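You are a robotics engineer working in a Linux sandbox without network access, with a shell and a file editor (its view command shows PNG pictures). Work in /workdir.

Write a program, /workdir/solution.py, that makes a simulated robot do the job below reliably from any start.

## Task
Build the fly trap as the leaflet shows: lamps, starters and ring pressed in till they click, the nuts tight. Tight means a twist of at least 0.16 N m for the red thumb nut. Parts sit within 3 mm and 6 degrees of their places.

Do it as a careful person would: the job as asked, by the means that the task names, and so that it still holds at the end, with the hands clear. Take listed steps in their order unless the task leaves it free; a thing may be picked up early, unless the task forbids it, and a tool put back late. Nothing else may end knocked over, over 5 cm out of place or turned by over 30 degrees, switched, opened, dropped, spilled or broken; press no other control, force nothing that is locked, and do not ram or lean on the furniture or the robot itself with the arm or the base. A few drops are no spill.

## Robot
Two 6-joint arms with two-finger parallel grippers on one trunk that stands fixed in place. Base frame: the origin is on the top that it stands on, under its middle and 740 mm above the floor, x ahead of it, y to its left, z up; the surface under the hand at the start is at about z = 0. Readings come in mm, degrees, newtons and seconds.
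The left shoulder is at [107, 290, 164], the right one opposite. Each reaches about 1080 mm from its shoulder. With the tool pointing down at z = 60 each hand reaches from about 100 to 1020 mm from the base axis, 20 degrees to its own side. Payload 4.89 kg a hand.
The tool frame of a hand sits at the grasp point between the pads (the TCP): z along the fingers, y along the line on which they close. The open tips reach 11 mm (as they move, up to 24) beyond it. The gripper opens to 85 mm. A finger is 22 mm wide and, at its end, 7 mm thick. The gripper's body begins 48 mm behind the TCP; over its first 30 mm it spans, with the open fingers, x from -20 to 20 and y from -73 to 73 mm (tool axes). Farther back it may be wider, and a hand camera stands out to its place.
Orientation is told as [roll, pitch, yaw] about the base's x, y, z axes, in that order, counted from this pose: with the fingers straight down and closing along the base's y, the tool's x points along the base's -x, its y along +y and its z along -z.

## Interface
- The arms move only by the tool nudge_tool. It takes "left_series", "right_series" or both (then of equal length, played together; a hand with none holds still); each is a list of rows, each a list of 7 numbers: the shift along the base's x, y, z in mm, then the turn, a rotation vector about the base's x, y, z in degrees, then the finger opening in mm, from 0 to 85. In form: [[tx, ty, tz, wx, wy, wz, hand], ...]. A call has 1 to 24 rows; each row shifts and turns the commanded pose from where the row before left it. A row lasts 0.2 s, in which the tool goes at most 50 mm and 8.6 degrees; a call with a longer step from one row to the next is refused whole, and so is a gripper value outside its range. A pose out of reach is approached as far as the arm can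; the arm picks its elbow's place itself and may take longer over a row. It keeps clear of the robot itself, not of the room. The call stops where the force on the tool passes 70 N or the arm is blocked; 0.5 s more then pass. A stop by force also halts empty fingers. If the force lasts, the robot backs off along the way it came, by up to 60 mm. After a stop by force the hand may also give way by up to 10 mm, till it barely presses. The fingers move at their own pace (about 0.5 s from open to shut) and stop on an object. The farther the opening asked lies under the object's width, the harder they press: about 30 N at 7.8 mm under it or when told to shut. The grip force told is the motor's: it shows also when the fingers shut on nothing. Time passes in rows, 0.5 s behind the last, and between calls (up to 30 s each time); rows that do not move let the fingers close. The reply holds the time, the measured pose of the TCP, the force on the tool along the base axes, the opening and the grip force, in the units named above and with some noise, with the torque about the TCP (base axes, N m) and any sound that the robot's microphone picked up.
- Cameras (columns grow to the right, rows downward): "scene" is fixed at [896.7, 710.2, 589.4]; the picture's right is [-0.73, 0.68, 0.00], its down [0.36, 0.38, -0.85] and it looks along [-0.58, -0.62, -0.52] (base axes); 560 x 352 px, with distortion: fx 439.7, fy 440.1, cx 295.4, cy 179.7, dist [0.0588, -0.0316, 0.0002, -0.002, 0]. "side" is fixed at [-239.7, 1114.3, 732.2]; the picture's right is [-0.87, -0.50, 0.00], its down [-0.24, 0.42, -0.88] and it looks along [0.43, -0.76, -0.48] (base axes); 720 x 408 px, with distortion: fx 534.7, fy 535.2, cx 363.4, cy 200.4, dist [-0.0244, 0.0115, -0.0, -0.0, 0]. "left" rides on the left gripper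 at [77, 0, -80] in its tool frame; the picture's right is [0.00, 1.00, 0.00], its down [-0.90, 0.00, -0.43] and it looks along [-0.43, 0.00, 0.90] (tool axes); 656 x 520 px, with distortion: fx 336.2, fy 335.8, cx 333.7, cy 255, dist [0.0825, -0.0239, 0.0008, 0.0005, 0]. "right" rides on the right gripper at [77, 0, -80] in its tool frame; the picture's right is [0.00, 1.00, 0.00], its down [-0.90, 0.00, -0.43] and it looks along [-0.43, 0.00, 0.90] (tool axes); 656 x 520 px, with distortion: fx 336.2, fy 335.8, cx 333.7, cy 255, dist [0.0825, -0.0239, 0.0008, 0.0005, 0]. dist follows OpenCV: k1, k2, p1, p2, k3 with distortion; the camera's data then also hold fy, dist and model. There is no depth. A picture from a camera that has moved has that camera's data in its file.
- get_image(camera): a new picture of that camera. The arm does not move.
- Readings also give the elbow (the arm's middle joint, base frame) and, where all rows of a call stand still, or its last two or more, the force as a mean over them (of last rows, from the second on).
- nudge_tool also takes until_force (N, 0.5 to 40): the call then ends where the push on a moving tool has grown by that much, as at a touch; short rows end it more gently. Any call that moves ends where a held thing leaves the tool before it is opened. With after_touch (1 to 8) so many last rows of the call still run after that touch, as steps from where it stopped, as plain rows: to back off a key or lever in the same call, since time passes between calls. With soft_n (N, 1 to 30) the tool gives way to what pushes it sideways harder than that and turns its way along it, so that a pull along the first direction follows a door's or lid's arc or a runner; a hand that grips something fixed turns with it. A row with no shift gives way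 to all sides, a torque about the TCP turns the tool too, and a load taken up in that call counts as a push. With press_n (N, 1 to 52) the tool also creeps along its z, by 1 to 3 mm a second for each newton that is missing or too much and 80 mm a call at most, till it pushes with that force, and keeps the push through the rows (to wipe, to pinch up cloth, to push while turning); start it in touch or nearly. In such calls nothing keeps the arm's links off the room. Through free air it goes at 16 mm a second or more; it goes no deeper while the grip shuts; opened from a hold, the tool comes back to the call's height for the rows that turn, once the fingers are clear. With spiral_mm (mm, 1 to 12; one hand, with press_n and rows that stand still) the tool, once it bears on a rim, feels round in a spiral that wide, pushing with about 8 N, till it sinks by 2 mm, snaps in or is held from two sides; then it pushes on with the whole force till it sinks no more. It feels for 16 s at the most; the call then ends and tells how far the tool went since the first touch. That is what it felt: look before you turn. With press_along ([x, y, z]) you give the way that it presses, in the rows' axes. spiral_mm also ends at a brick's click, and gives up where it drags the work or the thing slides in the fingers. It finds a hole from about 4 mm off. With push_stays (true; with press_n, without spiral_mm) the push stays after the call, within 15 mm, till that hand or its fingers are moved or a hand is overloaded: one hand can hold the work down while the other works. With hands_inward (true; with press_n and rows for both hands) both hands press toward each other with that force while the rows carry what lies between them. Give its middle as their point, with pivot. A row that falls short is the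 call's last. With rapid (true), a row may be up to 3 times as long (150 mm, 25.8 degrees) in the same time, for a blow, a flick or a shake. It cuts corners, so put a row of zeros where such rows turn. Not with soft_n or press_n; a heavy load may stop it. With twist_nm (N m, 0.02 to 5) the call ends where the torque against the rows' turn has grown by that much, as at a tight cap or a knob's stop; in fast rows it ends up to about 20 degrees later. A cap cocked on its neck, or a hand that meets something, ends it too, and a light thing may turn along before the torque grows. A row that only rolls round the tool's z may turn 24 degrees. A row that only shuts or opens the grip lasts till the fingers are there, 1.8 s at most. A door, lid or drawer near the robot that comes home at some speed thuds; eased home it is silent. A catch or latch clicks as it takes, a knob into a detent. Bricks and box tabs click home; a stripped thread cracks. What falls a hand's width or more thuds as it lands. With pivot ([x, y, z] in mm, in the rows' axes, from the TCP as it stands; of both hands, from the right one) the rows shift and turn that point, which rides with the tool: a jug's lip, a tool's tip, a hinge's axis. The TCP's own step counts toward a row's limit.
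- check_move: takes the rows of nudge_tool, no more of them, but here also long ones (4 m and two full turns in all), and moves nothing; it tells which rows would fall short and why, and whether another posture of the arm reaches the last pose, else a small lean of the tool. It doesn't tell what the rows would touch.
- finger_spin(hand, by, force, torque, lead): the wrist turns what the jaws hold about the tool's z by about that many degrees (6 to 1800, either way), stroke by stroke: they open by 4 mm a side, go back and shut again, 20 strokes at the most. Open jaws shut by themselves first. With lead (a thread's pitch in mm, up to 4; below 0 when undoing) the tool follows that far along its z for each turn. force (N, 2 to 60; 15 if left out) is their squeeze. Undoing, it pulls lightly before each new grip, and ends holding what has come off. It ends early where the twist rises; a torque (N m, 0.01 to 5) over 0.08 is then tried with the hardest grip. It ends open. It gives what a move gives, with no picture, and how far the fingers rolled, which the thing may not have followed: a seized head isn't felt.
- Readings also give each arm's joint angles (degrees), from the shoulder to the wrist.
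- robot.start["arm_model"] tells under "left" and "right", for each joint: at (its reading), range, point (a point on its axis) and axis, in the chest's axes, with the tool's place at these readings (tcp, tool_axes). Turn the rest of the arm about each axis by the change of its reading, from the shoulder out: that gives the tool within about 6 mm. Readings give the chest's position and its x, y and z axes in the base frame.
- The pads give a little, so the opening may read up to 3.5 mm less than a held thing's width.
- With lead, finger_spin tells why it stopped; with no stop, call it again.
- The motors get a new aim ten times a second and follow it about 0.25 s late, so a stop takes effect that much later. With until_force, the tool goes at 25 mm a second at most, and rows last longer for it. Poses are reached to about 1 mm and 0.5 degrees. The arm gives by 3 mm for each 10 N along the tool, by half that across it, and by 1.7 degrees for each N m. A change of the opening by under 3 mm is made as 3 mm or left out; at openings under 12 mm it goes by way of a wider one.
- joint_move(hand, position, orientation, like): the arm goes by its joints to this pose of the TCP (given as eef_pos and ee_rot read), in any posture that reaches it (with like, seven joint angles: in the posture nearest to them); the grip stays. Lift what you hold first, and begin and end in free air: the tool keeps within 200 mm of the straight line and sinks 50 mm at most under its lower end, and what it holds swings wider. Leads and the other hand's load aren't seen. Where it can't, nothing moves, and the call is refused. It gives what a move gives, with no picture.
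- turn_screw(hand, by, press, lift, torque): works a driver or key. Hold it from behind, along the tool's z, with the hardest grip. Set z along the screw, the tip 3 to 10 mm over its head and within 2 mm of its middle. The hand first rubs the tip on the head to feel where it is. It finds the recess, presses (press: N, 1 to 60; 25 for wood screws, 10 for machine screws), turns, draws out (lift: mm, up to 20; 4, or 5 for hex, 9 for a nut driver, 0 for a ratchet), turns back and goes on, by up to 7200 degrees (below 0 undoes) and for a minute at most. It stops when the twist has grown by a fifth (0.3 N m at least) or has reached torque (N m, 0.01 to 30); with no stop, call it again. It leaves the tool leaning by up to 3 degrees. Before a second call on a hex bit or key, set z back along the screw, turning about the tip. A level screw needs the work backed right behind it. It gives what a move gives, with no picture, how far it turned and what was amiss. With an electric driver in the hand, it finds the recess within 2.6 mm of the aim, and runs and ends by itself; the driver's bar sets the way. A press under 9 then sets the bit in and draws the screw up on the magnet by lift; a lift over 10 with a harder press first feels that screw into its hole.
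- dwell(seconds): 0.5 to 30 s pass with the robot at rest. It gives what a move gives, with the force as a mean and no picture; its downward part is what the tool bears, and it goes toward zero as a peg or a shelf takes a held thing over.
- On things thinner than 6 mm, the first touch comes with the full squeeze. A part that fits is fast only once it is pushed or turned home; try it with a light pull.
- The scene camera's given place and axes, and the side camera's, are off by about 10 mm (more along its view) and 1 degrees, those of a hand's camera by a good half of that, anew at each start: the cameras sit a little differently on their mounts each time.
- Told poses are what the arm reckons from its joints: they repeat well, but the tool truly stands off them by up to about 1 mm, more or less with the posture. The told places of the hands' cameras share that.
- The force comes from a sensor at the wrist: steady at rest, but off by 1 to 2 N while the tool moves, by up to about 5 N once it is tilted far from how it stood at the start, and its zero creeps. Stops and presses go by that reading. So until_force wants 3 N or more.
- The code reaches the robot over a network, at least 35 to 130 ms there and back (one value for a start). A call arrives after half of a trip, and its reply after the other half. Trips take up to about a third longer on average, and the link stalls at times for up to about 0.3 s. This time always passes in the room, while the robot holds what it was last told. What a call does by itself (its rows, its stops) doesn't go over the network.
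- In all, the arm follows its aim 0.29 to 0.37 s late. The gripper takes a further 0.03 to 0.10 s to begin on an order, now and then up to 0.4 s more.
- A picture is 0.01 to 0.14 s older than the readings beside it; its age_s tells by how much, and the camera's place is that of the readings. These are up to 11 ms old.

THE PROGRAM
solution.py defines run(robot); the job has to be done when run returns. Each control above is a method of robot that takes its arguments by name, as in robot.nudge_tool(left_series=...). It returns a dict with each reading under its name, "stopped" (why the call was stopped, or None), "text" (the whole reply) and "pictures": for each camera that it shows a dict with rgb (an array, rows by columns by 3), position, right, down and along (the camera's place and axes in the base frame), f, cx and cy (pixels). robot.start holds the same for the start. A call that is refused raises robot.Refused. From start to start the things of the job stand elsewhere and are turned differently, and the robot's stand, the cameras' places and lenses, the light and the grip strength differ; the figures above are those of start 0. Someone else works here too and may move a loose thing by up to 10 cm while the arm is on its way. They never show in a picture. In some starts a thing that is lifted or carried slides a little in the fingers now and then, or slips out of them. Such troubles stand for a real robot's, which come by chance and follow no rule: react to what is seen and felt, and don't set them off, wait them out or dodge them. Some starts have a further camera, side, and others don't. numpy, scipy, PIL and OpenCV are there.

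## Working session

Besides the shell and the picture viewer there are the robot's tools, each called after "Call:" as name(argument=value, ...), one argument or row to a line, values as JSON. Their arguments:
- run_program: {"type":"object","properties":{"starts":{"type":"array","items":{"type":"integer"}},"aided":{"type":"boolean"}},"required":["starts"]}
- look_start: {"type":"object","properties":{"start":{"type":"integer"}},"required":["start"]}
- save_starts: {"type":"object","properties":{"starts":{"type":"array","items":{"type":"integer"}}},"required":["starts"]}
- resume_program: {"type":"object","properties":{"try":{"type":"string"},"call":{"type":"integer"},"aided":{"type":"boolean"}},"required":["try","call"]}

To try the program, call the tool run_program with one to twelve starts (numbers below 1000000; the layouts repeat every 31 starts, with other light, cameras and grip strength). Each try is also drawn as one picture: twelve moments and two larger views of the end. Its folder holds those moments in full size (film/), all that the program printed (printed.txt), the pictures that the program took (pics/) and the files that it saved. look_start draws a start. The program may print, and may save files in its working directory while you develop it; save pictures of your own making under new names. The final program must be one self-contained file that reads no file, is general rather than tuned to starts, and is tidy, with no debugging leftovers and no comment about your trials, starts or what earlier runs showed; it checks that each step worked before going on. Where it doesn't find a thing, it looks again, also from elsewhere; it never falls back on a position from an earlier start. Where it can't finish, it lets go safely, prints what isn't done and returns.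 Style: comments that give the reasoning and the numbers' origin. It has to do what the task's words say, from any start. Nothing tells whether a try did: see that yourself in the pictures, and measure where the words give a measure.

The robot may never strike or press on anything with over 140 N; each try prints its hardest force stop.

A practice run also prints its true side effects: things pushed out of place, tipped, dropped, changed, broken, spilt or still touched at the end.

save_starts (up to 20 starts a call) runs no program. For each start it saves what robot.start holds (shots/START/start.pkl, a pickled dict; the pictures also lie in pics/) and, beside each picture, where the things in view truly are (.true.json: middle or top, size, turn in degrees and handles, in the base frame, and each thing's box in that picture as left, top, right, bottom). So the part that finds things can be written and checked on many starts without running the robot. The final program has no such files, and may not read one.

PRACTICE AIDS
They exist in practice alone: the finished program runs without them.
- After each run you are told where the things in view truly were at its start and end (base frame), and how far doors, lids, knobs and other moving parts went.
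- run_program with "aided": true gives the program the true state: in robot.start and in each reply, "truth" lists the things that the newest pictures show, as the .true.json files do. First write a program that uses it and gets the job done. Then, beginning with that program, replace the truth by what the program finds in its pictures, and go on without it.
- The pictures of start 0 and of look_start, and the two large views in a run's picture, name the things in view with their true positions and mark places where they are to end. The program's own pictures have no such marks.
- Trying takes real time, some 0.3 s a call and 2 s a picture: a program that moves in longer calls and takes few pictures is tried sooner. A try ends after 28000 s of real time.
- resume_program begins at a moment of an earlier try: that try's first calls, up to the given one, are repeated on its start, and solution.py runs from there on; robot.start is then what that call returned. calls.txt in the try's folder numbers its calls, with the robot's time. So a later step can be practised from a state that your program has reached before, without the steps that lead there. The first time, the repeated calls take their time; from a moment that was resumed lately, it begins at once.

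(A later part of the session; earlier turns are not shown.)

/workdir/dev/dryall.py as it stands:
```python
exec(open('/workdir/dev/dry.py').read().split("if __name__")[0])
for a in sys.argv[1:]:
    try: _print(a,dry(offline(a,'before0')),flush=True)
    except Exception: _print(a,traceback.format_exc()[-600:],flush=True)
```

```bash
cd /workdir && ls runs | grep -E "^03[07]" | tr '\n' ' '; (timeout 560 python dev/dryall.py 030_start31 030_start39 030_start42 037_start43 037_start44 037_start45 037_start46 037_start62 037_start63 037_start64 037_start65 037_start66 037_start67 037_start68 037_start69 > tmp/da.txt 2>&1 &) ; timeout 560 python dev/rand.py 100 125 > tmp/ra.txt 2>&1; cut -c1-260 tmp/da.txt; cut -c1-260 tmp/ra.txt
```

```text
030_start12 030_start14 030_start15 030_start31 030_start32 030_start33 030_start34 030_start35 030_start36 030_start37 030_start39 030_start42 037_start43 037_start44 037_start45 037_start46 037_start62 037_start63 037_start64 037_start65 037_start66 037_start67 037_start68 037_start69 030_start31 (True, 17, 591, [])
030_start39 (True, 24, 613, ['moved lamp from [184.  21.] to [185. 245.]', 'pushed lamp [359. 185.   8.] [321. 195.   8.]', 'lamp: the lamp had to be moved first', 'moved lamp from [371. 188.] to [205. 148.]', 'lamp: the lamp had to be moved first'])
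030_start42 (True, 21, 651, ['moved lamp from [192. -39.] to [155. 131.]', 'moved starter from [153. 353.] to [159. 253.]', 'starter: the starter had to be moved first'])
037_start43 (True, 16, 549, [])
037_start44 (True, 20, 624, ['moved lamp from [220. -29.] to [580.  61.]', 'moved tray from [  38. -290.] to [ 108. -203.]', 'tray: the tray had to be moved first', 'moved starter from [503. 252.] to [563. 180.]', 'starter: the starter had to be moved first'])
037_start45 (True, 28, 579, ['moved starter from [185.   7.] to [ 194. -113.]'])
037_start46 (True, 17, 564, ['moved starter from [246.  10.] to [217. -73.]'])
037_start62 (True, 15, 574, [])
037_start63 (True, 22, 603, ['moved starter from [141. 311.] to [127. 232.]', 'starter: the starter had to be moved first'])
037_start64 (True, 15, 553, ['moved ring from [202. 465.] to [292. 555.]', 'ring: the ring had to be moved first'])
037_start65 (True, 15, 603, ['moved lamp from [195. -54.] to [166.  78.]', 'moved tray from [ 131. -240.] to [ 112. -206.]', 'tray: the tray had to be moved first'])
037_start66 (True, 16, 533, ['moved ring from [190. 438.] to [302. 518.]', 'ring: the ring had to be moved first'])
037_start67 (True, 17, 589, ['moved starter from [ 221. -121.] to [232.  -2.]', 'moved ring from [223. 153.] to [141. 175.]', 'ring: the ring had to be moved first'])
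037_start68 (True, 13, 551, [])
037_start69 (True, 17, 599, ['moved starter from [134. 320.] to [151. 180.]', 'starter: the starter had to be moved first'])
100 (True, 18, 599) [] 1
101 (True, 22, 635) [] 2
102 (True, 19, 630) [] 1
103 (True, 17, 615) [] 1
104 (True, 32, 654) ['pushed starter [169. 409.  10.] [200. 293.  10.]'] 3
105 (True, 23, 639) [] 1
106 (True, 25, 651) [] 2
107 (True, 17, 600) [] 0
108 (True, 19, 607) [] 0
109 (True, 16, 597) [] 0
110 (True, 18, 604) [] 0
111 (True, 14, 591) [] 1
112 (True, 19, 622) [] 1
113 (True, 115, 652) ["UNREACHABLE right [ 121.72 -213.06   24.31] ['move_aside', 'set_down', 'set_down', 'feel', 'follow']", "UNREACHABLE right [ 121.72 -213.06   24.31] ['move_aside', 'set_down', 'set_down', 'let_go', 'open_to']", 'slow 4 starter 95s'] 2
114 (True, 21, 616) [] 1
115 (True, 17, 602) [] 0
116 (True, 29, 633) ['pushed starter [457. -25.  11.] [527. -65.  11.]'] 3
117 (True, 16, 572) [] 0
118 (True, 15, 600) [] 0
119 (True, 23, 668) [] 0
120 (True, 15, 555) [] 1
121 (True, 18, 625) [] 0
122 (True, 18, 611) [] 0
```

```bash
cd /workdir && for r in runs/030_* runs/037_*; do echo "$r: $(grep -v 'fit_\|STATE\|stop on\|heard\|twist' $r/printed.txt 2>/dev/null | grep -E '^[a-z ]+: |Stopped|built' | cut -c1-110 | head -8 | tr '\n' '|')"; done; cat dev/hook.py | head -120
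```

```text
runs/030_start12: nut: the nut does not go in|The fly trap is built.|
runs/030_start14: The fly trap is built.|
runs/030_start15: wide grille: the wide grille slipped out of the fingers|wide grille: the wide grille is not where it was|wide grille: the wide grille is not where it was|wide grille: the wide grille is not where it was|wide grille: the wide grille is not where it was|wide grille: the wide grille is not where it was|wide grille: the wide grille is not where it was|wide grille: the wide grille is not where it was|
runs/030_start31: The fly trap is built.|
runs/030_start32: starter: the starter had to be moved first|
runs/030_start33: ring: the ring had to be moved first|The fly trap is built.|
runs/030_start34: tray: the tray had to be moved first|ring: the ring has turned in the fingers|ring: the ring does not go in|ring: the ring has turned in the fingers|ring: the ring has turned in the fingers|ring: the right arm did not arrive (out of reach)|ring: the ring has turned in the fingers|ring: the ring is not where it was|
runs/030_start35: ring: the ring had to be moved first|ring: the ring has turned in the fingers|ring: there is no spot to set the ring down|ring: there is no spot to set the ring down|ring: there is no spot to set the ring down|ring: there is no spot to set the ring down|ring: there is no spot to set the ring down|ring: there is no spot to set the ring down|
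runs/030_start36: survey: the right camera did not see the base often enough to be calibrated|tray: the tray has turned in the fingers|narrow grille: the narrow grille slipped out of the fingers|ring: the ring had to be moved first|ring: the ring has turned in the fingers|ring: the ring has turned in the fingers|The fly trap is built.|
runs/030_start37: starter: the starter is not where it was|post: the post does not go in|narrow grille: the narrow grille slipped out of the fingers|nut: the nut slipped out of the fingers|nut: the nut had to be moved first|nut: the nut had to be moved first|nut: the nut had to be moved first|nut: the nut is not where it was|
runs/030_start39: tray: the fingers were stopped on their way to the lamp|tray: the lamp is not where it was|lamp: the lamp had to be moved first|lamp: the lamp had to be moved first|card: the card does not sit in its place|Stopped: the card is nowhere to be seen. Not done: card, post, post, post, post, wide grille, wide grille, nar|
runs/030_start42: starter: the starter had to be moved first|ring: the ring has turned in the fingers|ring: the ring has turned in the fingers|ring: there is no spot to set the ring down|ring: there is no spot to set the ring down|ring: there is no spot to set the ring down|ring: there is no spot to set the ring down|ring: there is no spot to set the ring down|
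runs/037_start43: tray: the fingers did not close on the tray|tray: the tray is not where it was|The fly trap is built.|
runs/037_start44: tray: the tray had to be moved first|tray: the right arm did not arrive (stopped in row 12 (right hand): the arm was blocked (upper arm on somethin|lamp: the right arm did not arrive (stopped in row 3 (right hand): the arm was blocked (upper arm on something|starter: the starter had to be moved first|post: the post does not go in|roof: the roof does not go in|roof: no way for the left arm|roof: no way for the left arm|
runs/037_start45: nut: the nut slipped out of the fingers|The fly trap is built.|
runs/037_start46: The fly trap is built.|
runs/037_start62: nut: the fingers did not close on the nut|nut: the nut is not where it was|The fly trap is built.|
runs/037_start63: tray: the tray is not where it was|starter: the starter had to be moved first|nut: the nut slipped out of the fingers|The fly trap is built.|
runs/037_start64: tray: the tray does not sit in its place|lamp: the lamp slipped out of the fingers|card: the card is not where it was|ring: the ring had to be moved first|The fly trap is built.|
runs/037_start65: tray: the tray had to be moved first|The fly trap is built.|
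runs/037_start66: tray: the tray slipped out of the fingers|tray: the fingers were stopped on their way to the tray|tray: the fingers were stopped on their way to the tray|tray: the fingers were stopped on their way to the tray|tray: the fingers were stopped on their way to the tray|tray: the fingers were stopped on their way to the tray|tray: the fingers were stopped on their way to the tray|tray: the fingers were stopped on their way to the tray|
runs/037_start67: ring: the ring had to be moved first|The fly trap is built.|
runs/037_start68: lamp: the lamp is not where it was|roof: the roof does not go in|The fly trap is built.|
runs/037_start69: starter: the starter had to be moved first|post: the post does not go in|The fly trap is built.|
# ---- development hook (not part of the final program) ----
import pickle as _pk, time as _tm, traceback as _tb, os as _os
np.set_printoptions(precision=2,suppress=True,linewidth=170)
class Rec:
    """Wraps the robot: counts calls and records replies."""
    def __init__(s,robot,n=0):
        s._r=robot; s.start=robot.start; s.Refused=robot.Refused; s.n=n; s.t=robot.start['time']; s.f=open('calls.pkl','wb'); s.last={k:v for k,v in robot.start.items() if k not in ('pictures','truth')}
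        _pk.dump(('start',{}, {k:v for k,v in robot.start.items() if k!='pictures'}),s.f)
    def __getattr__(s,name):
        if name.startswith('__'): raise AttributeError(name)
        fn=getattr(s._r,name)
        def call(**kw):
            s.n+=1
            r=fn(**kw); s.t=r.get('time',s.t); q=dict(r)
            if r.get('pictures'):
                q['pictures']={c:{k:v for k,v in p.items() if k!='rgb'} for c,p in r['pictures'].items()}
                for c,p in r['pictures'].items(): cv2.imwrite(f'c{s.n:04d}_{c}.png',p['rgb'][...,::-1])
            if 'left_eef_pos' in q: s.last={k:v for k,v in q.items() if k not in ('pictures','truth')}
            _pk.dump((name,kw,q),s.f); s.f.flush()
            return r
        return call
    def __getstate__(s): return {}
REC=None
def log(*a):
    print(f'[{REC.n} {REC.t:.0f}s]',*a,flush=True)
_LOG=None
def log(*a):
    global _LOG
    _LOG=_LOG or open('log.txt','w')
    print(f'[{REC.n} {REC.t:.0f}s c{_tm.process_time():.0f}]',*a,file=_LOG,flush=True)
_look=Arm.look
SHOTS=[]
def _look2(self):
    s=_look(self); s.n=REC.n
    SHOTS.append((REC.n,self.name,s.tool,s.opening,s.robot.middles,s.robot.halves,s.robot.axes))
    _pk.dump(SHOTS,open('shots.pkl','wb')); return s
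Arm.look=_look2
_fit=Fit.__init__
def _fit2(self,jobs,sigma,sweep=None,start=None):
    _fit(self,jobs,sigma,sweep,start)
    if VERBOSE: log('   fit',[getattr(j[0],'n',None) for j in jobs],np.array(self.shares),self.count,self.values)
VERBOSE=True
Fit.__init__=_fit2
def save_state(shop,name):
    for a in shop.arms: a.robot=None
    st=dict(n=REC.n,reply=REC.last,wall=shop.wall,things=[dict(kind=t.kind,pose=t.pose,rested=t.rested,support=shop.things.index(t.support) if t.support in shop.things else None) for t in shop.things],
            arms=[dict(fix=a.camera_fix,asked=a.asked,grip=a.grip,held=shop.things.index(a.held) if a.held else None,hold=getattr(a,'hold',None).__dict__ if a.held else None) for a in shop.arms])
    for a in shop.arms: a.robot=REC
    _pk.dump(st,open(f'state_{name}.pkl','wb')); log('STATE',name,REC.n)
def load_state(robot,path):
    global REC
    st=_pk.load(open('/workdir/runs/'+path,'rb')); REC=Rec(robot,st['n']); shop=Workshop(REC); shop.wall=st['wall']; shop.unseen=Boxes()
    for d in st['things']:
        t=Thing(d['kind'],d['pose']); t.__dict__.update(d); shop.things.append(t)
    shop.base=[t for t in shop.things if t.kind=='base'][0]
    for t in shop.things: t.support=shop.base if getattr(t,'on_base',None) is not None else None if t.support is None else shop.things[t.support]
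    for a,d in zip(shop.arms,st['arms']):
        a.camera_fix,a.asked,a.grip=d['fix'],d['asked'],d['grip']
        if d['held'] is not None: a.held=shop.things[d['held']]; a.hold=Hold.__new__(Hold); a.hold.__dict__.update(d['hold'])
    return shop
def _overlay(fit):
    ims={}
    for t in fit.trace(2.0):
        s=t.shot; at,w=t.edges(1.3); k=id(s)
        if k not in ims: ims[k]=cv2.resize(np.clip(s.rgb**0.7*130,0,255).astype(np.uint8)[...,::-1],None,fx=1.5,fy=1.5,interpolation=cv2.INTER_CUBIC)
        for p,o,ww in zip(t.start,at,w):
            q=((p+0.5)*1.5-0.5)*8; cv2.circle(ims[k],(int(q[0]),int(q[1])),7,(0,255,0) if abs(o)<1 and ww>0.25 else (0,0,255),-1,cv2.LINE_AA,3)
    return np.hstack(list(ims.values()))
import sys as _sys
def _fit2(self,jobs,sigma,sweep=None,start=None):
    _fit(self,jobs,sigma,sweep,start)
    f=_sys._getframe(1); who=f.f_code.co_name; up=f.f_back.f_code.co_name
    if up in ('find','<genexpr>') or who=='calibrate' or not VERBOSE: return
    log('   ',who,'<',up,sorted({getattr(j[0],'n',0) for j in jobs}),np.array(self.shares),self.count,self.values[:6],round(self.evidence))
    if self.count: cv2.imwrite(f'f{REC.n:04d}_{who}_{getattr(jobs[0][0],"n",0)}.jpg',_overlay(self))
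Fit.__init__=_fit2
_call=Arm.call
_SKIP=('time','left_','right_','chest','left joints','right joints','head pan','stops so far')
def _call2(self,control,**kw):
    r=_call(self,control,**kw)
    extra=[l for l in r['text'].split('\n') if l and not l.startswith(_SKIP)]
    extra=[l.replace("the force on the tool changed by as much as was asked; the commanded pose now lies on the row's line, as far along as the tool got",'touch') for l in extra]
    extra=[l[:70] for l in extra]
    if control=='finger_spin': extra+=[r.get('fingers rolled'),self.torque[2],self.tool[2,3]]
    if extra and not (len(extra)==1 and str(extra[0]).endswith('touch')): log('  >',self.name,control,extra)
    return r
Arm.call=_call2
def rel(shop,arm):
    p=inv(shop.base.pose)@arm.tool@arm.grip
    return np.r_[p[:3,3],Rotation.from_matrix(p[:3,:3]).as_rotvec(degrees=True)]
def guarded(fn):
    def run(robot):
        try: fn(robot)
        except Exception: log(_tb.format_exc()[-700:])
    return run
def of(shop,kind): return [t for t in shop.things if t.kind==kind and t.support is not shop.base]
def F(shop,arm): return shop.base.pose[:3,:3].T@arm.force
def say(shop,arm,tag=''): log(tag,rel(shop,arm),'F',F(shop,arm),'T',arm.torque,'op',arm.opening)
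def probe(shop,arm,way,force=3,pace=0.5,back=True,tag='probe'):
    start=arm.aim; d=shop.base.pose[:3,:3]@np.array(way,float)
    hit=arm.feel(frame(d)@arm.aim,force,pace); arm.nudge(np.zeros((3,6))); say(shop,arm,f'{tag} {way} hit={hit}')
    if back: arm.glide(start,4)
    return hit
def truth(cam,*names):
    r=REC.get_image(camera=cam.name if hasattr(cam,'name') else cam)
    for t in r.get('truth',[]):
        if any(n in t['name'] for n in names): log('   TRUE',[v for k,v in t.items() if 'box' not in k])
def traced(name,after=None):
    fn=globals()[name]
    def wrapper(*a,**k):
        r=fn(*a,**k)
        if after: after(r,*a)
        return r
    globals()[name]=wrapper
traced('advance',lambda r,shop,arm,seat,to,force,pace: r is not False and r is not np.False_ and log(f'   stop on way to {to:.0f}: out {still_out(shop,arm,seat):.1f}',rel(shop,arm),'F',F(shop,arm)))
traced('hover',lambda r,shop,arm,seat: log('  hover',arm.name,'watched',r[1],rel(shop,arm)))
traced('pick',lambda arm,shop,thing,*a: log('  picked',arm.name,arm.opening,'cost',round(arm.hold.cost,1),'F',arm.force))
def sides(shop,arm,d=3):
    for w in ((d,0,0),(-d,0,0),(0,d,0),(0,-d,0)): probe(shop,arm,w,3,0.4)
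def curve(shop,arm,n,step=1.0,limit=40):
```

```bash
cd /workdir && cat src/g_finding.py src/i_holds.py src/c_shapes.py
```

```text
# ----------------------------------------------------------------------------
# Finding things: colour on a map of the table gives a guess, the edges give the pose
# ----------------------------------------------------------------------------
# Hue range (degrees) and saturation range of each material, once the table has been balanced to grey.
COLOURS = {"red": (-12, 10, 0.35, 1), "orange": (13, 26, 0.55, 1), "wood": (26, 38, 0.3, 0.8),
           "green": (120, 165, 0.25, 1), "blue": (218, 250, 0.14, 1), "cream": (5, 55, 0.06, 0.2)}
STANDING = np.eye(4)
# How a dropped part lies on its head. The tray then rests on its far rim and on its taller handle.
UPTURNED = {"tray": shift(z=18.4) @ turn(y=1.9) @ turn(x=180), "nut": shift(z=15) @ turn(x=180)}


def lying(tilt, at, height):
    """A part on its side, tipped by `tilt`, with the point `at` mm up its axis this high over the origin."""
    return shift(z=height) @ turn(y=tilt) @ shift(z=-at)


# Colour, the pieces of the shape that have it, and the ways in which the thing rests on the table.
LOOKS = {
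    "base": ("cream", [17], [STANDING]), "roof": ("cream", [0], [STANDING]), "easel": ("cream", [0], [STANDING]),
    **{kind: ("wood", [0], [STANDING]) for kind in ("panel rack", "post rack", "panel board", "post board", "block")},
    "tray": ("orange", [0, 1], [STANDING, UPTURNED["tray"]]), "nut": ("red", [0], [STANDING, lying(90, 7.5, 11.6)]),
    "lamp": ("blue", [2, 3], [lying(93, 64, 7.6)]), "starter": ("green", [0], [lying(90, 18, 10.5), STANDING]),
    "ring": ("dark", [0, 1, 2], [lying(101.5, 33, 5.8)]),
}


def covered(shot, boxes):
    """Mask of the picture's pixels that these boxes cover."""
    mask = np.zeros((shot.height, shot.width), np.uint8)
    lattice = np.array(list(itertools.product(np.linspace(-1, 1, 4), repeat=3)))
    seen = boxes.at(inv(shot.eye))
    for middle, half, axes in zip(seen.middles, seen.halves, seen.axes):
        points = (lattice * half) @ axes.T + middle
        points = points[points[:, 2] > 8]
        if len(points) > 2:
            cv2.fillConvexPoly(mask, cv2.convexHull(np.rint(shot.pixels(points)).astype(np.int32)), 1)
    return mask > 0


def colour_votes(shot, colour):
    """For each pixel: 1 where it has this colour, -1 on the bare table, 0 on anything else."""
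    hue, saturation, value = cv2.split(cv2.cvtColor(cv2.GaussianBlur(shot.rgb, (0, 0), 0.7), cv2.COLOR_RGB2HSV))
    if colour == "dark":
        has = (value < 0.55) & (saturation < 0.3)
    else:
        first, last, least, most = COLOURS[colour]
        has = ((hue - first) % 360 < last - first) & (saturation > least) & (saturation <= most)
        has &= value > (0.85 if colour == "cream" else 0.2)
    return np.where(has, 1, np.where((saturation < 0.1) & (value > 0.6), -1, 0)).astype(np.float32)


def vote_map(shots, colour, blinds, xs, ys, level):
    """The shots' votes on a grid at this height. Steep views weigh most, as tall things smear in flat ones."""
    grid = np.stack([*np.meshgrid(xs, ys, indexing="ij"), np.full((len(xs), len(ys)), level)], -1)
    votes, weights = np.zeros((2, len(xs), len(ys)), np.float32)
    for shot in shots:
        seen = apply(inv(shot.eye), grid)
        pixels = shot.pixels(seen).astype(np.float32)
        free = (~covered(shot, shot.robot + blinds)).astype(np.float32)
        layers = cv2.remap(np.dstack([colour_votes(shot, colour) * free, free]), pixels, None, cv2.INTER_LINEAR)
        weight = (seen[..., 2] > 20) * ((shot.eye[2, 3] - level) / norm(seen, axis=-1)) ** 6
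        votes += layers[..., 0] * weight
        weights += layers[..., 1] * weight
    return votes / np.maximum(weights, 1e-4)


def stencil(pieces, pose, cell, radius):
    """The pieces seen from above: their inside sums to 1, and a rim around them to -0.5."""
    size = math.ceil(radius / cell) + 4
    inside = np.zeros((2 * size + 1, 2 * size + 1), np.uint8)
    for piece in pieces:
        points = piece.line if isinstance(piece, Tube) else piece.points
        spots = np.rint((apply(pose, points)[:, 1::-1] / cell + size) * 16).astype(np.int32)
        if isinstance(piece, Tube):
            cv2.polylines(inside, [spots], True, 1, max(1, round(1.6 * piece.radius / cell)), shift=4)
        else:
            cv2.fillConvexPoly(inside, cv2.convexHull(spots), 1, shift=4)
    rim = cv2.dilate(inside, np.ones((7, 7), np.uint8)) - inside
    return (inside / inside.sum() - 0.5 * rim / rim.sum()).astype(np.float32)


def guesses(kind, shots, blinds, area):
    """Poses at which the colour's outline fits the kind, best first, with the grid's cell and angle step."""
    colour, which, rests = LOOKS[kind]
    pieces = [SHAPES[kind].pieces[k] for k in which]
    found = []
    for rest in rests:
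        points = apply(rest, np.vstack([p.line if isinstance(p, Tube) else p.points for p in pieces]))
        radius = norm(points[:, :2], axis=1).max() + 4
        cell = float(np.clip(radius / 24, 1.5, 5))
        step = 360 / (4 * math.ceil(min(radius / cell, 30) / 2.5))
        xs, ys = np.arange(area[0], area[1], cell), np.arange(area[2], area[3], cell)
        votes = vote_map(shots, colour, blinds, xs, ys, 0.25 * points[:, 2].min() + 0.75 * points[:, 2].max())
        angles = np.arange(0, 360, step)
        stencils = [stencil(pieces, turn(z=angle) @ rest, cell, radius) for angle in angles]
        size = len(stencils[0]) // 2
        # Only the patches that have some of the colour are worth matching.
        patches = cv2.dilate((cv2.blur(np.maximum(votes, 0), (4, 4)) > 0.4).astype(np.uint8), np.ones((size, size)))
        padded = np.pad(votes, size)
        for j0, i0, wide, high, _ in cv2.connectedComponentsWithStats(patches)[2][1:]:
            patch = padded[i0:i0 + high + 2 * size, j0:j0 + wide + 2 * size]
            scores = np.array([cv2.matchTemplate(patch, s, cv2.TM_CCORR) for s in stencils])
            peaks = scores == maximum_filter(scores, (int(70 / step) | 1, size | 1, size | 1), mode="wrap")
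            found += [(scores[k, i, j], shift(xs[i0 + i], ys[j0 + j]) @ turn(z=angles[k]) @ rest, cell, step)
                      for k, i, j in np.argwhere(peaks & (scores > 0.55))]
    return sorted(found, key=lambda guess: -guess[0])


def moved_about(pivot, values):
    return frame(pivot) @ displaced(values) @ frame(-pivot)


def fit_resting(thing, shots, blinds, reach=0.0, angle=0.0, sigma=None):
    """Fits a thing that lies or stands where it is thought to, within `reach` mm and `angle` degrees, as the first
    shot sees it. The others may differ by 1 mm, as the two arms do. It moves the thing there and returns the fit."""
    def job(k, shot):
        def place(values):
            slack = values[3 + 3 * k:6 + 3 * k] if k else np.zeros(3)
            return seen @ moved_about(middle + slack, values) @ frame(slack) @ pose

        seen = inv(shot.eye)
        return shot, thing.shape, place, (shot.robot + blinds).at(seen)

    pose, middle = thing.pose, thing.middle()
    sweep = {k: (span, span / steps) for k, span, steps in ((0, reach, 8), (1, reach, 8), (5, angle, 5)) if span}
    sigma = sigma or (10 + reach, 10 + reach, 0.4, 0.15, 0.15, 10 + angle)
    fit = Fit([job(k, shot) for k, shot in enumerate(shots)], [*sigma] + [0.8] * (3 * len(shots) - 3), sweep)
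    thing.pose = moved_about(middle, fit.values) @ pose
    return fit


def best_views(thing, shots, blinds, count):
    """The shots that show most of the thing, and largest."""
    def worth(shot):
        points = thing.boxes().grown(-2).corners()
        points = points[points[:, 2] >= np.median(points[:, 2])]
        free = shot.inside(shot.project(points), 3) & ~(shot.robot + blinds).hide(shot.eye[:3, 3], points).any(0)
        return free.mean() ** 2 / norm(shot.eye[:3, 3] - thing.middle())

    worths = [worth(shot) for shot in shots]
    return [shots[k] for k in np.argsort(worths)[::-1][:count] if worths[k] > 0.3 * max(worths)]


def find(kind, count, shots, known, area, sigma=None, least_share=0.55):
    """Up to `count` things of this kind in the area that aren't among the known ones. A thing that has been moved
    between the shots shows in the last one only, so that is also tried alone, where it has to fit well."""
    blinds = sum((thing.boxes() for thing in known), Boxes())
    tried = []
    for score, pose, cell, step in guesses(kind, shots, blinds, area)[:6 + 8 * count]:
        thing = Thing(kind, pose)
        views = best_views(thing, shots, blinds, 4 if kind in RACKS else 2)
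        if views:
            fit = fit_resting(thing, views, blinds, 3 * cell, step, sigma)
            if fit.count >= 15 and fit.share > least_share:
                tried.append((fit.share + 0.3 * score, thing))
    found = []
    for _, thing in sorted(tried, key=lambda entry: -entry[0]):
        if len(found) < count and thing.boxes().gap(sum((other.boxes() for other in found), blinds)) > -4:
            found.append(thing)
    if len(found) < count and len(shots) > 1:
        found += find(kind, count - len(found), shots[-1:], known + found, area, sigma, 0.8)
    return found
# ----------------------------------------------------------------------------
# Ways to hold the parts
# ----------------------------------------------------------------------------
class Hold:
    """The pads pinch `width` mm at the point `at` of a part, closing along `across` and coming from `coming`.
    The fingertips go `depth` mm past that point, which lies `aside` mm off the pads' middle line.
    `pose` is the tool's pose in the part's frame."""

    def __init__(self, at, coming, across, width, depth, aside, play, cost):
        self.at, self.width, self.depth, self.cost = np.array(at, float), width, depth, cost
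        self.for_fitting = False    # whether the part can be put in its place like this
        self.opening = min(85.0, max(13.0, width + 2 * play))    # under 12 mm the fingers swing wide first
        ahead, across = -unit(np.array(coming, float)), unit(np.array(across, float))
        axes = np.column_stack([np.cross(across, ahead), across, ahead])
        self.pose = frame(self.at, axes) @ shift(-aside, 0, depth - tip_reach(width))
        self.way_in = -Z            # where the hand comes from, in the tool frame

    def tool(self, thing, before=0.0):
        """The tool's pose on this thing, or so many mm before it gets there."""
        return thing.pose @ self.pose @ frame(before * self.way_in)


def holds_around(at, upward, across, width, depth, leans, cost=0.0, plays=(7.0, 3.0), room=math.inf):
    """Holds from `upward`, leaning about the closing line by each angle, with the camera on either side.
    Where the table lies `room` mm under the pinch, the tips stay 2 mm above it."""
    holds = []
    for lean, side, play in itertools.product(leans, (1, -1), plays):
        coming = apply(turn(*(lean * np.array(across, float))), upward)
        # A leaning finger dips its corner, 8 mm off its middle, lower than its tip. If the tip then fell short of
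        # going 4.5 mm past the pinch, it would squirt the part out; so the pinch moves toward that corner.
        sine, cosine = abs(math.sin(math.radians(lean))), math.cos(math.radians(lean))
        aside = np.clip((min(depth, 4.5) * cosine + 8 * sine - (room - 2)) / sine, 0, 7) if lean else 0.0
        reach = min(depth, (room - 2 - (8 - aside) * sine) / cosine)
        holds.append(Hold(at, coming, side * np.array(across), width, reach, -side * np.sign(lean) * aside, play,
                          cost + abs(lean) / 12 + (play < plays[0]) * 2.5))
    return holds


LEANS = (0, -12, 12, -25, 25, -38, 38, -50, 50)    # the steep ones reach in under the arms' own shoulders
NUT_PINCH = (0, 0, 9)


def holds_from_above(kind):
    """Holds on a part that stands as it will in the trap."""
    if kind == "tray":
        holds = holds_around((-54.5, 0, 11), Z, Y, 14, 8, (-10, 0, -22, -35), room=11)
    elif kind == "roof":
        holds = holds_around((0, 0, 15), Z, X, 44, 8, LEANS[:5], room=11)
    elif kind == "card":
        holds = holds_around((0, 0, 89), Z, X, 3, 16, LEANS[:3], plays=(6.0,))
    elif kind.endswith("grille"):
        holds = holds_around((0, 0, 99), Z, X, 4, 25, LEANS[:3], plays=(6.0,))
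    elif kind == "post":
        holds = [hold for across in (X, Y) for hold in holds_around((0, 0, 97), Z, across, 20, 15, LEANS[:3])]
    elif kind == "lamp":
        holds = holds_around((0, 0, 78), Z, X, 12, 18, (0,))
    elif kind == "ring":
        holds = holds_around((0, 0, 34), Z, X, 6.6, 13, (0,))
    elif kind == "starter":
        holds = holds_around((0, 0, 27), Z, X, 21, 10, (0,))
    elif kind == "block":
        holds = [hold for across in (X, Y) for hold in holds_around((0, 0, 12), Z, across, 39, 8, LEANS, room=12)]
    else:
        holds = [hold for angle in range(0, 180, 30)
                 for hold in holds_around(NUT_PINCH, Z, apply(turn(z=angle), X), 23.5, 4, LEANS, room=9)]
    for hold in holds:
        hold.for_fitting = True
    return holds


# Where the first hand takes a part that lies on its side, leaving its top end free: (height on the axis, width).
LOW_PINCHES = {"lamp": [(18.5, 36), (43, 26.8)], "starter": [(3, 21)], "ring": [(-1, 10), (-3.5, 10), (-6, 10)],
               "post": [(40, 20)], "nut": [(7.5, 23.5)]}
# Further places, good enough to carry it to a better spot.
OTHER_PINCHES = {"lamp": [(60, 26.8), (18.5, 36), (85, 26.8)], "starter": [(18, 21), (32, 21)], "ring": [(33, 34.4)],
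                 "post": [(70, 20)], "nut": [(7.5, 23.5)]}


def is_upright(thing):
    return thing.pose[2, 2] > 0.95


def is_upturned(pose):
    return pose[2, 2] < -0.95


def holds_on_upturned(kind):
    if kind == "tray":
        return holds_around((-54.5, 0, 10), -Z, Y, 14, 7, (0, 12, 25, 38, 50), room=9.5)
    at, width, room = ((0, 0, 8), 23.5, 7) if kind == "nut" else ((0, 0, 14), 21, 22)
    return [hold for angle in range(0, 180, 30)
            for hold in holds_around(at, -Z, apply(turn(z=angle), X), width, 4, LEANS, room=room)]


def holds_from_the_side(thing, pinches, leans, cost=0):
    """Holds on a part that lies on its side, from whichever side is up."""
    upward = thing.pose[2, :3] * [1, 1, 0]
    if thing.kind in ("lamp", "ring"):
        upward = X * np.sign(upward[0])
    across = unit(np.cross(Z, upward))
    holds = [hold for rank, (height, width) in enumerate(pinches)
             for hold in holds_around((0, 0, height), thing.pose[2, :3], across, width, 9, leans, cost + rank,
                                      room=apply(thing.pose, (0, 0, height))[2])]
    # The pads must not land on a wider piece beside the pinch: the lamp's housing or the ring's collar.
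    return [hold for hold in holds if thing.kind not in ("lamp", "ring")
            or finger_boxes(hold.width + 1).grown([2, 0, 0]).at(hold.pose).gap(thing.shape.boxes) > 0]


def holds_for_passing(thing, cost=0):
    return holds_from_the_side(thing, LOW_PINCHES[thing.kind], LEANS[:7], cost)


def drawn_back(holds, upward):
    """The moderately leaning holds, 6 mm farther back along the table, for a part that lies close to an arm's foot."""
    shorter = []
    for hold in map(copy.copy, holds):
        back = upward * (hold.pose[:3, 2] @ upward) - hold.pose[:3, 2]
        if 0.3 < norm(back) < 0.7:
            hold.pose, hold.cost, hold.for_fitting = frame(6 * unit(back)) @ hold.pose, hold.cost + 1.5, False
            shorter.append(hold)
    return shorter


def holds_for_carrying(thing):
    upward = thing.pose[2, :3]
    if is_upturned(thing.pose):
        return holds_on_upturned(thing.kind)
    if is_upright(thing):
        holds = holds_from_above(thing.kind)
    else:
        holds = holds_from_the_side(thing, OTHER_PINCHES[thing.kind], LEANS) + holds_for_passing(thing, cost=1)
        if thing.kind == "starter":    # by its two ends
            holds += holds_around((0, 0, 18), upward, Z, 36, 9, LEANS, cost=1, room=10.5)
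    if thing.kind == "tray":    # by one of its walls, which are 3 to 7 mm thick
        for x, y, across in ((38.5, 0, X), (0, 43.5, Y), (0, -43.5, Y)):
            holds += holds_around((x, y, 12), Z, across, 5.5, 8, LEANS[:7], cost=1, plays=(6.0,), room=9)
    return holds + drawn_back(holds, upward) if thing.kind in ("nut", "starter") else holds


def turned_alike(kind):
    """The turns about its own axis that leave a part the same."""
    step = {"tray": 360, "post": 90, "nut": 30, "starter": 30}.get(kind, 180)
    return [turn(z=angle) for angle in range(0, 360, step)]
# ----------------------------------------------------------------------------
# The kit. All sizes were measured on it with the calibrated hand cameras.
# Each part's frame has z up as it stands in the trap, and the origin under its middle.
# The base's x points from the tray's opening to the card, its y along the long side.
# ----------------------------------------------------------------------------
DECK = 45.0
ROD_TOP = 170.0
RODS = [(x, y) for x in (53.0, -53.0) for y in (93.0, -93.0)]
SOCKET_X, LAMP_Y, STARTER_Y, SLOT_X = -8.0, 26.8, 66.0, 27.9
WOOD = (0.6, 0.0, -0.6, 0)
HOLLOW = (-1.0, 0.0, 0.0, 0)    # the tint of a recess in a red or orange part


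def base_shape():
    marks = [rectangle(8.8, 3.0, DECK, -34.0, (k - 3.5) * 11.73, 2.9) for k in range(8)]    # vents
    marks += [rectangle(7.05, 8.95, DECK, SOCKET_X, y) for y in (LAMP_Y, -LAMP_Y)]
    marks += [circle(11.5, DECK, SOCKET_X, y) for y in (STARTER_Y, -STARTER_Y)]
    marks += [rectangle(10.4, 10.4, DECK, x, y) for x, y in RODS]
    marks += [rectangle(1.5, 65.7, DECK, SLOT_X)]
    pieces = [Mark(mark, DARK, [0]) for mark in marks] + [Hull(block(70, 110, 27, DECK, 2), BRIGHT, [0])]
    pieces += [Hull(lathe((3, ROD_TOP - 14), (3, ROD_TOP), x=x, y=y), GREY, range(5)) for x, y in RODS]
    rods = [(x - 3, x + 3, y - 3, y + 3, DECK, ROD_TOP) for x, y in RODS]
    return Shape(pieces, Boxes.spanning((-70, 70, -110, 110, 0, DECK), *rods))


def tray_shape():
    box = np.vstack([rectangle(39.2, 43.8, 0.3, radius=4), rectangle(40, 45.1, 17, radius=4)])
    return Shape([Hull(box, ORANGE, [0]), Hull(block(12.8, 6.7, 0.5, 19.7, 1.5, x=-52.8), ORANGE, [1]),
                  Mark(rectangle(37.4, 42.4, 17, radius=2), HOLLOW, [0])],
                 Boxes.spanning((-40, 40, -45, 45, 0, 17), (-66, -40, -7, 7, 0, 20)))


def lamp_shape():
    tubes = [Hull(lathe((6, 27.3), (6, 96), (4.2, 100.5), (2.1, 102), y=y), BLUE, [2]) for y in (7.4, -7.4)]
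    return Shape([Hull(block(6.7, 8.6, 0, 9.5, 0.7), GREY, [0]), Hull(block(9.2, 18, 9.5, 27.3, 2.5), GREY, [1])]
                 + tubes, Boxes.spanning((-6.5, 6.5, -8.5, 8.5, 0, 9.5), (-9.5, 9.5, -18, 18, 9.5, 27.3),
                                         (-6, 6, -13.4, 13.4, 27.3, 102)))


def starter_shape():
    return Shape([Hull(lathe((9, 0), (10.55, 1.5), (10.55, 34.5), (9, 36)), GREEN, [0])],
                 Boxes.spanning((-10.5, 10.5, -10.5, 10.5, 0, 36)))


def ring_shape():
    angles = np.radians(np.arange(-50, 231, 4))
    line = np.c_[np.zeros(len(angles)), 13.9 * np.cos(angles), 33 + 13.9 * np.sin(angles)]
    return Shape([Hull(lathe((3.7, 0), (5, 2.5), (5, 13.8)), DARK, [0]),
                  Hull(lathe((8.8, 13.8), (8.8, 18.2)), DARK, [1]), Tube(line, 3.3, DARK, [2])],
                 Boxes.spanning((-5, 5, -5, 5, 0, 13.8), (-8, 8, -8, 8, 13.8, 18.2), (-3.3, 3.3, -16, 16, 19.5, 50)))


def nut_shape():
    return Shape([Hull(lathe((7.5, 0), (11.8, 4), (11.8, 13.9), (10.7, 15)), RED, [0]),
                  Mark(circle(3.3, 15), HOLLOW, [0]), Mark(circle(3.3, 0)[::-1], HOLLOW, [0])],
                 Boxes.spanning((-11, 11, -11, 11, 0, 15)))


def post_shape():
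    side = np.array([[10, -9.5, 0], [10, -2.65, 0], [6, -2.65, 0], [6, 2.65, 0], [10, 2.65, 0], [10, 9.5, 0]])
    section = np.vstack([apply(turn(z=90 * k), side) for k in range(4)])
    ends = [Mark(section + 112 * Z, GREY, [0]), Mark(circle(3.4, 112), DARK, [0]),
            Mark(section[::-1], GREY, [0]), Mark(circle(3.4, 0)[::-1], DARK, [0])]
    return Shape(ends + [Hull(block(9.9, 9.9, 0, 112), GREY, [0])], Boxes.spanning((-10, 10, -10, 10, 0, 112)))


def panel_shape(thickness, width, height, tint):
    return Shape([Hull(block(thickness / 2, width / 2, 0, height), tint, [0])],
                 Boxes.spanning((-thickness / 2, thickness / 2, -width / 2, width / 2, 0, height)))


def roof_shape():
    pieces = [Hull(block(71.8, 111.8, 0, 4), GREY, [0]), Mark(circle(5.4, 24), DARK, [0, 1])]
    pieces += [Mark(circle(3.5, 4, x, y), DARK, [0]) for x, y in RODS]
    return Shape(pieces, Boxes.spanning((-72, 72, -112, 112, 0, 4), (-22, 22, -60, 60, 4, 24)))


def board_shape(half_x, half_y, height):
    return Shape([Hull(block(half_x, half_y, 0, height, 2), WOOD, [0])],
                 Boxes.spanning((-half_x, half_x, -half_y, half_y, 0, height)))


def easel_shape():
    """The leaflet, 425 x 297 mm, leans back by 30 degrees; its stand fills the room behind.
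    Only its lowest 40 mm are looked for, since the rest smears on a map of the table."""
    lean = shift(-11, 0, 5) @ turn(y=30)
    face = Boxes.spanning((-1, 8, -213, 213, -5, 40), (-1, 60, -213, 213, 40, 298)).at(lean)
    return Shape([Hull(apply(lean, block(0.5, 212.5, 0, 40)), BRIGHT, [0, 2])],
                 face + Boxes.spanning((55, 190, -213, 213, 0, 110)))


SHAPES = {
    "base": base_shape(), "tray": tray_shape(), "lamp": lamp_shape(), "starter": starter_shape(),
    "card": panel_shape(3, 130, 105, YELLOW), "post": post_shape(),
    "wide grille": panel_shape(4, 172, 106, DARK), "narrow grille": panel_shape(4, 92, 106, DARK),
    "roof": roof_shape(), "nut": nut_shape(), "ring": ring_shape(),
    "panel board": board_shape(67.5, 117.6, 22), "post board": board_shape(24.5, 124.4, 17),
    "block": board_shape(19.5, 19.5, 20), "easel": easel_shape(),
}
# The two racks: a board, and where the parts stand in it.
RACKS = {
    "panel rack": [("panel board", shift()), ("card", shift(-18, 0, 6)), ("narrow grille", shift(-54, 61, 6)),
                   ("narrow grille", shift(-54, -61, 6)), ("wide grille", shift(18, 0, 6)),
                   ("wide grille", shift(54, 0, 6))],
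    "post rack": [("post board", shift())] + [("post", shift(0, y, 16)) for y in (2, 38, 74, 110)],
}


def rack_shape(kind, tell_tales):
    """A full rack. The board looks the same turned half round; the tell-tale marks on its load don't."""
    board = SHAPES[RACKS[kind][0][0]]
    return Shape(board.pieces + tell_tales, sum((SHAPES[part].boxes.at(pose) for part, pose in RACKS[kind]), Boxes()))


SHAPES["panel rack"] = rack_shape("panel rack", [Hull(block(1.5, 65, 60, 111, x=-18), YELLOW, range(6))])
SHAPES["post rack"] = rack_shape("post rack", [Mark(rectangle(8, 9, 16, y=y), DARK, [0]) for y in (-35, -95)]
                                 + [Mark(circle(3.4, 128, y=y), DARK, range(5)) for y in (2, 38, 74, 110)])


class Thing:
    """A part or a piece of furniture."""

    def __init__(self, kind, pose, support=None):
        self.kind, self.shape, self.pose = kind, SHAPES[kind], pose
        self.support = support      # the rack that it stands in, or the base once it is built in
        self.rested = pose          # where it last stood or lay
        self.tried = []             # the arms and holds that have been used on it

    def boxes(self):
        return self.shape.boxes.at(self.pose)

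    def middle(self):
        corners = self.shape.boxes.corners()
        return apply(self.pose, (corners.min(0) + corners.max(0)) / 2)
```

```bash
cd /workdir && grep -H "slipped out" runs/0[1-3]*/log.txt runs/0[1-3]*/printed.txt 2>/dev/null | sed -E 's/runs\/([0-9]+_start[0-9]+)\/[a-z.]+:(\[[^]]*\])?.*the ([a-z ]+) slipped.*/\1 \3/' | sort | uniq -c | head -60; cat dev/main.py; cat dev/x_nuts.py; cat dev/x_flat3.py
```

```text
      2 024_start4 lamp
      2 026_start1 nut
      2 026_start11 roof
      2 026_start2 ring
      2 026_start4 wide grille
      2 026_start8 post
      2 026_start8 tray
      2 030_start15 wide grille
      2 030_start36 narrow grille
      2 030_start37 narrow grille
      2 030_start37 nut
      1 032_start15 wide grille
      1 033_start15 wide grille
      1 035_start15 wide grille
      1 036_start15 wide grille
      2 037_start45 nut
      2 037_start63 nut
      2 037_start64 lamp
      2 037_start66 tray
      1 runs/032_start15/log.txt:    raise Gone(thing, "slipped out of the fingers")
      1 runs/033_start15/log.txt:    raise Gone(thing, "slipped out of the fingers")
      1 runs/035_start15/log.txt:    raise Gone(thing, "slipped out of the fingers")
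      1 runs/036_start15/log.txt:    raise Gone(thing, "slipped out of the fingers")
# dev main: the real run(), logged; SPIN=False leaves the nuts loose on the rods; FROM resumes a state
_run=run
def print(*a,**k):
    if k.get('file'): return __import__('builtins').print(*a,**k)
    log('PRINT',*a); __import__('builtins').print(*a)
_insist=insist
def insist(shop,seat,step,*a):
    global SHOP; SHOP=shop
    k=SEATS.index(seat); log('SEAT',k,seat.kind,step.__name__,'real',round(_tm.time()-T0))
    if k>=LAST: raise Lost('dev stop')
    if step.__name__=='build_in': save_state(shop,f'before{k}')
    if SPIN=='check' and seat.kind=='ring':
        try:
            sh=close_look(shop,[apply(shop.base.pose,(0,0,185))],[0,60,-60],(10,25),(300,380))
            true=[t for t in REC.get_image(camera=sh.arm.name).get('truth',[]) if 'nut' in t['name']][0]
            nut=min([t for t in shop.things if t.kind=='nut'],key=lambda t:norm(t.middle()-true['centre']))
            arm=min(shop.arms,key=lambda a:norm(a.tool[:3,3]-nut.pose[:3,3])); nut.pose=frame(nut.pose[:3,3])@turn(z=heading(arm.tool[:3,1]))
            take_again(shop,arm,nut); arm.held=None; truth(arm,'nut')
            for tq in (0.2,0.25,0.3,0.35,0.45,0.6):
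                arm.call('finger_spin',hand=arm.name,by=60,lead=PITCH,force=15,torque=tq); arm.aim=arm.tool; log('   NUT tq',tq); truth(arm,'nut')
            let_go(arm)
        except (Trouble,IndexError,AttributeError) as e: log('check failed',e)
    def logged(*b):
        try: return step(*b)
        except Trouble:
            log(' / '.join(f'{f.name}:{f.lineno}' for f in _tb.extract_tb(_sys.exc_info()[2])[1:])); save_state(shop,f'trouble{REC.n}'); raise
    return _insist(shop,seat,logged,*a)
_survey=survey
def survey(shop):
    _survey(shop); log('wall',shop.wall,'base',shop.base.pose[:3,3],heading(shop.base.pose[:3,0]))
    for t in shop.things[1:]:
        if t.kind in KIT or 'board' in t.kind: log('  ',t.kind,t.middle().round())
traced('look_at_seat',lambda r,*a: log(f'  seat out {r:.1f}'))
traced('find_again',lambda r,shop,t: log('  found',t.kind,t.middle(),t.pose[2,:3]))
traced('set_down',lambda r,shop,arm,*a: log('  set down',arm.name,arm.tool[:3,3]))
traced('slide_out',lambda r,shop,t,*a: log('  pushed',t.kind,t.middle()))
traced('hand_over',lambda r,shop,*a: log('  handed to',r.name,r.opening))
if not SPIN:
    def tighten(shop,arm): return True
    _las=look_at_seat
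    def look_at_seat(shop,arm,thing,seat,*a): return _las(shop,arm,thing,seat,*a)-7*(seat.kind=='nut')
T0=_tm.time()
def run(robot):
    global REC,SEATS
    try:
        if FROM:
            shop=load_state(robot,FROM)
            try:
                for seat in SEATS[FIRST:]: insist(shop,seat,build_in,seat)
            except (Trouble,Lost) as t: print('Stopped',t)
            clear_hands(shop)
        else:
            REC=Rec(robot); _run(REC)
    except Exception: log(_tb.format_exc()[-1500:]); print('CRASH')
    log('END real',round(_tm.time()-T0))
def tip(shop,t,want):
    def suits(arm,hold):
        sp=list(tipped_spots(shop,t,hold))
        return sp and want(sp[0]) and any(ways_down(shop,arm,t,sp,inv(hold.pose),hold.opening))
    arm=pick(shop,t,lambda t:[h for h in holds_for_carrying(t) if h.cost>3],suits)
    set_down(shop,arm,tipped_spots(shop,t,arm.hold)); find_again(shop,t)
def run(robot):
    shop=load_state(robot,'037_start46/state_before15.pkl')
    try:
        nuts=sorted(loose(shop,'nut'),key=lambda t:-t.middle()[0])
        tip(shop,nuts[0],lambda p:True); tip(shop,nuts[1],lambda p:True)
        if abs(nuts[1].pose[2,2])<0.5: tip(shop,nuts[1],lambda p:p[2,2]<-0.5)
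        for t in nuts: t.tried=[]
        nuts[2].tried=nuts[3].tried=[(None,nuts and holds_from_above('nut')[0])]*20
        save_state(shop,'made')
        for seat in SEATS[15:17]: insist(shop,seat,build_in,seat)
    except Exception: log(_tb.format_exc()[-900:])
    clear_hands(shop)
def run(robot):
    shop=load_state(robot,'030_start15/state_trouble555.pkl')
    try:
        g=[t for t in shop.things if t.kind=='wide grille' and t.support is not shop.base][0]
        g.pose=np.array([[-3.7562260902308795e-05, 0.07041025731659832, 0.9975181172558656, 488.23079144283264], [-0.001012616524184554, 0.9975176038576471, -0.07041025920896035, 253.58589884497894], [-0.999999486598294, -0.0010127480972333598, 3.3829573540167464e-05, 23.53217790917886], [0.0, 0.0, 0.0, 1.0]])
        g.support=None
        arm=shop.left; P=12.83; w=28
        holds=holds_around((0,0,53),X*np.sign(g.pose[2,0]),Y,w,1.5,(0,),plays=(1.75,))
        hold=min(holds,key=lambda h:(inv(g.pose)@h.tool(g)@MOUNT)[2,3])
        arm.asked=hold.opening
        shop.travel(arm,hold.tool(g,60))
        sh=arm.look(); look_again(shop,g,sh)
        arm.glide(hold.tool(g,10))
        hit=arm.feel(hold.tool(g,-5),5,0.7)
        arm.nudge([[0,0,-1,0,0,0]]+[np.zeros(6)]*2)
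        arm.open_to(0)
        arm.held,arm.grip,arm.hold=g,squared(inv(arm.tool)@g.pose,hold),hold
        def tell(tag):
            sh=arm.look(); f=fit_held(arm,[sh],Boxes(),3); log(tag,arm.opening,round(f.share,2),step_between(arm.grip,f.grip))
        tell('closed')
        arm.glide(shift(z=30)@arm.tool,6); tell('30')
        arm.glide(shift(30,0,120)@arm.tool,10); tell('150'); home=arm.aim
        arm.call('dwell',seconds=20); tell('dwelt')
        for tag,t in (('y+45',turn(y=-45)),('x+40',turn(x=40)),('z60',turn(z=60))):
            arm.glide(home@t,15); tell(tag); arm.call('dwell',seconds=15); tell('dwelt'); arm.glide(home,15)
        for d in ((100,0,0),(0,150,0),(0,0,200)):
            for k in range(2): arm.glide(frame(d)@home,FAST); arm.glide(home,FAST)
            tell(d)
    except Exception: log(_tb.format_exc()[-600:])
```

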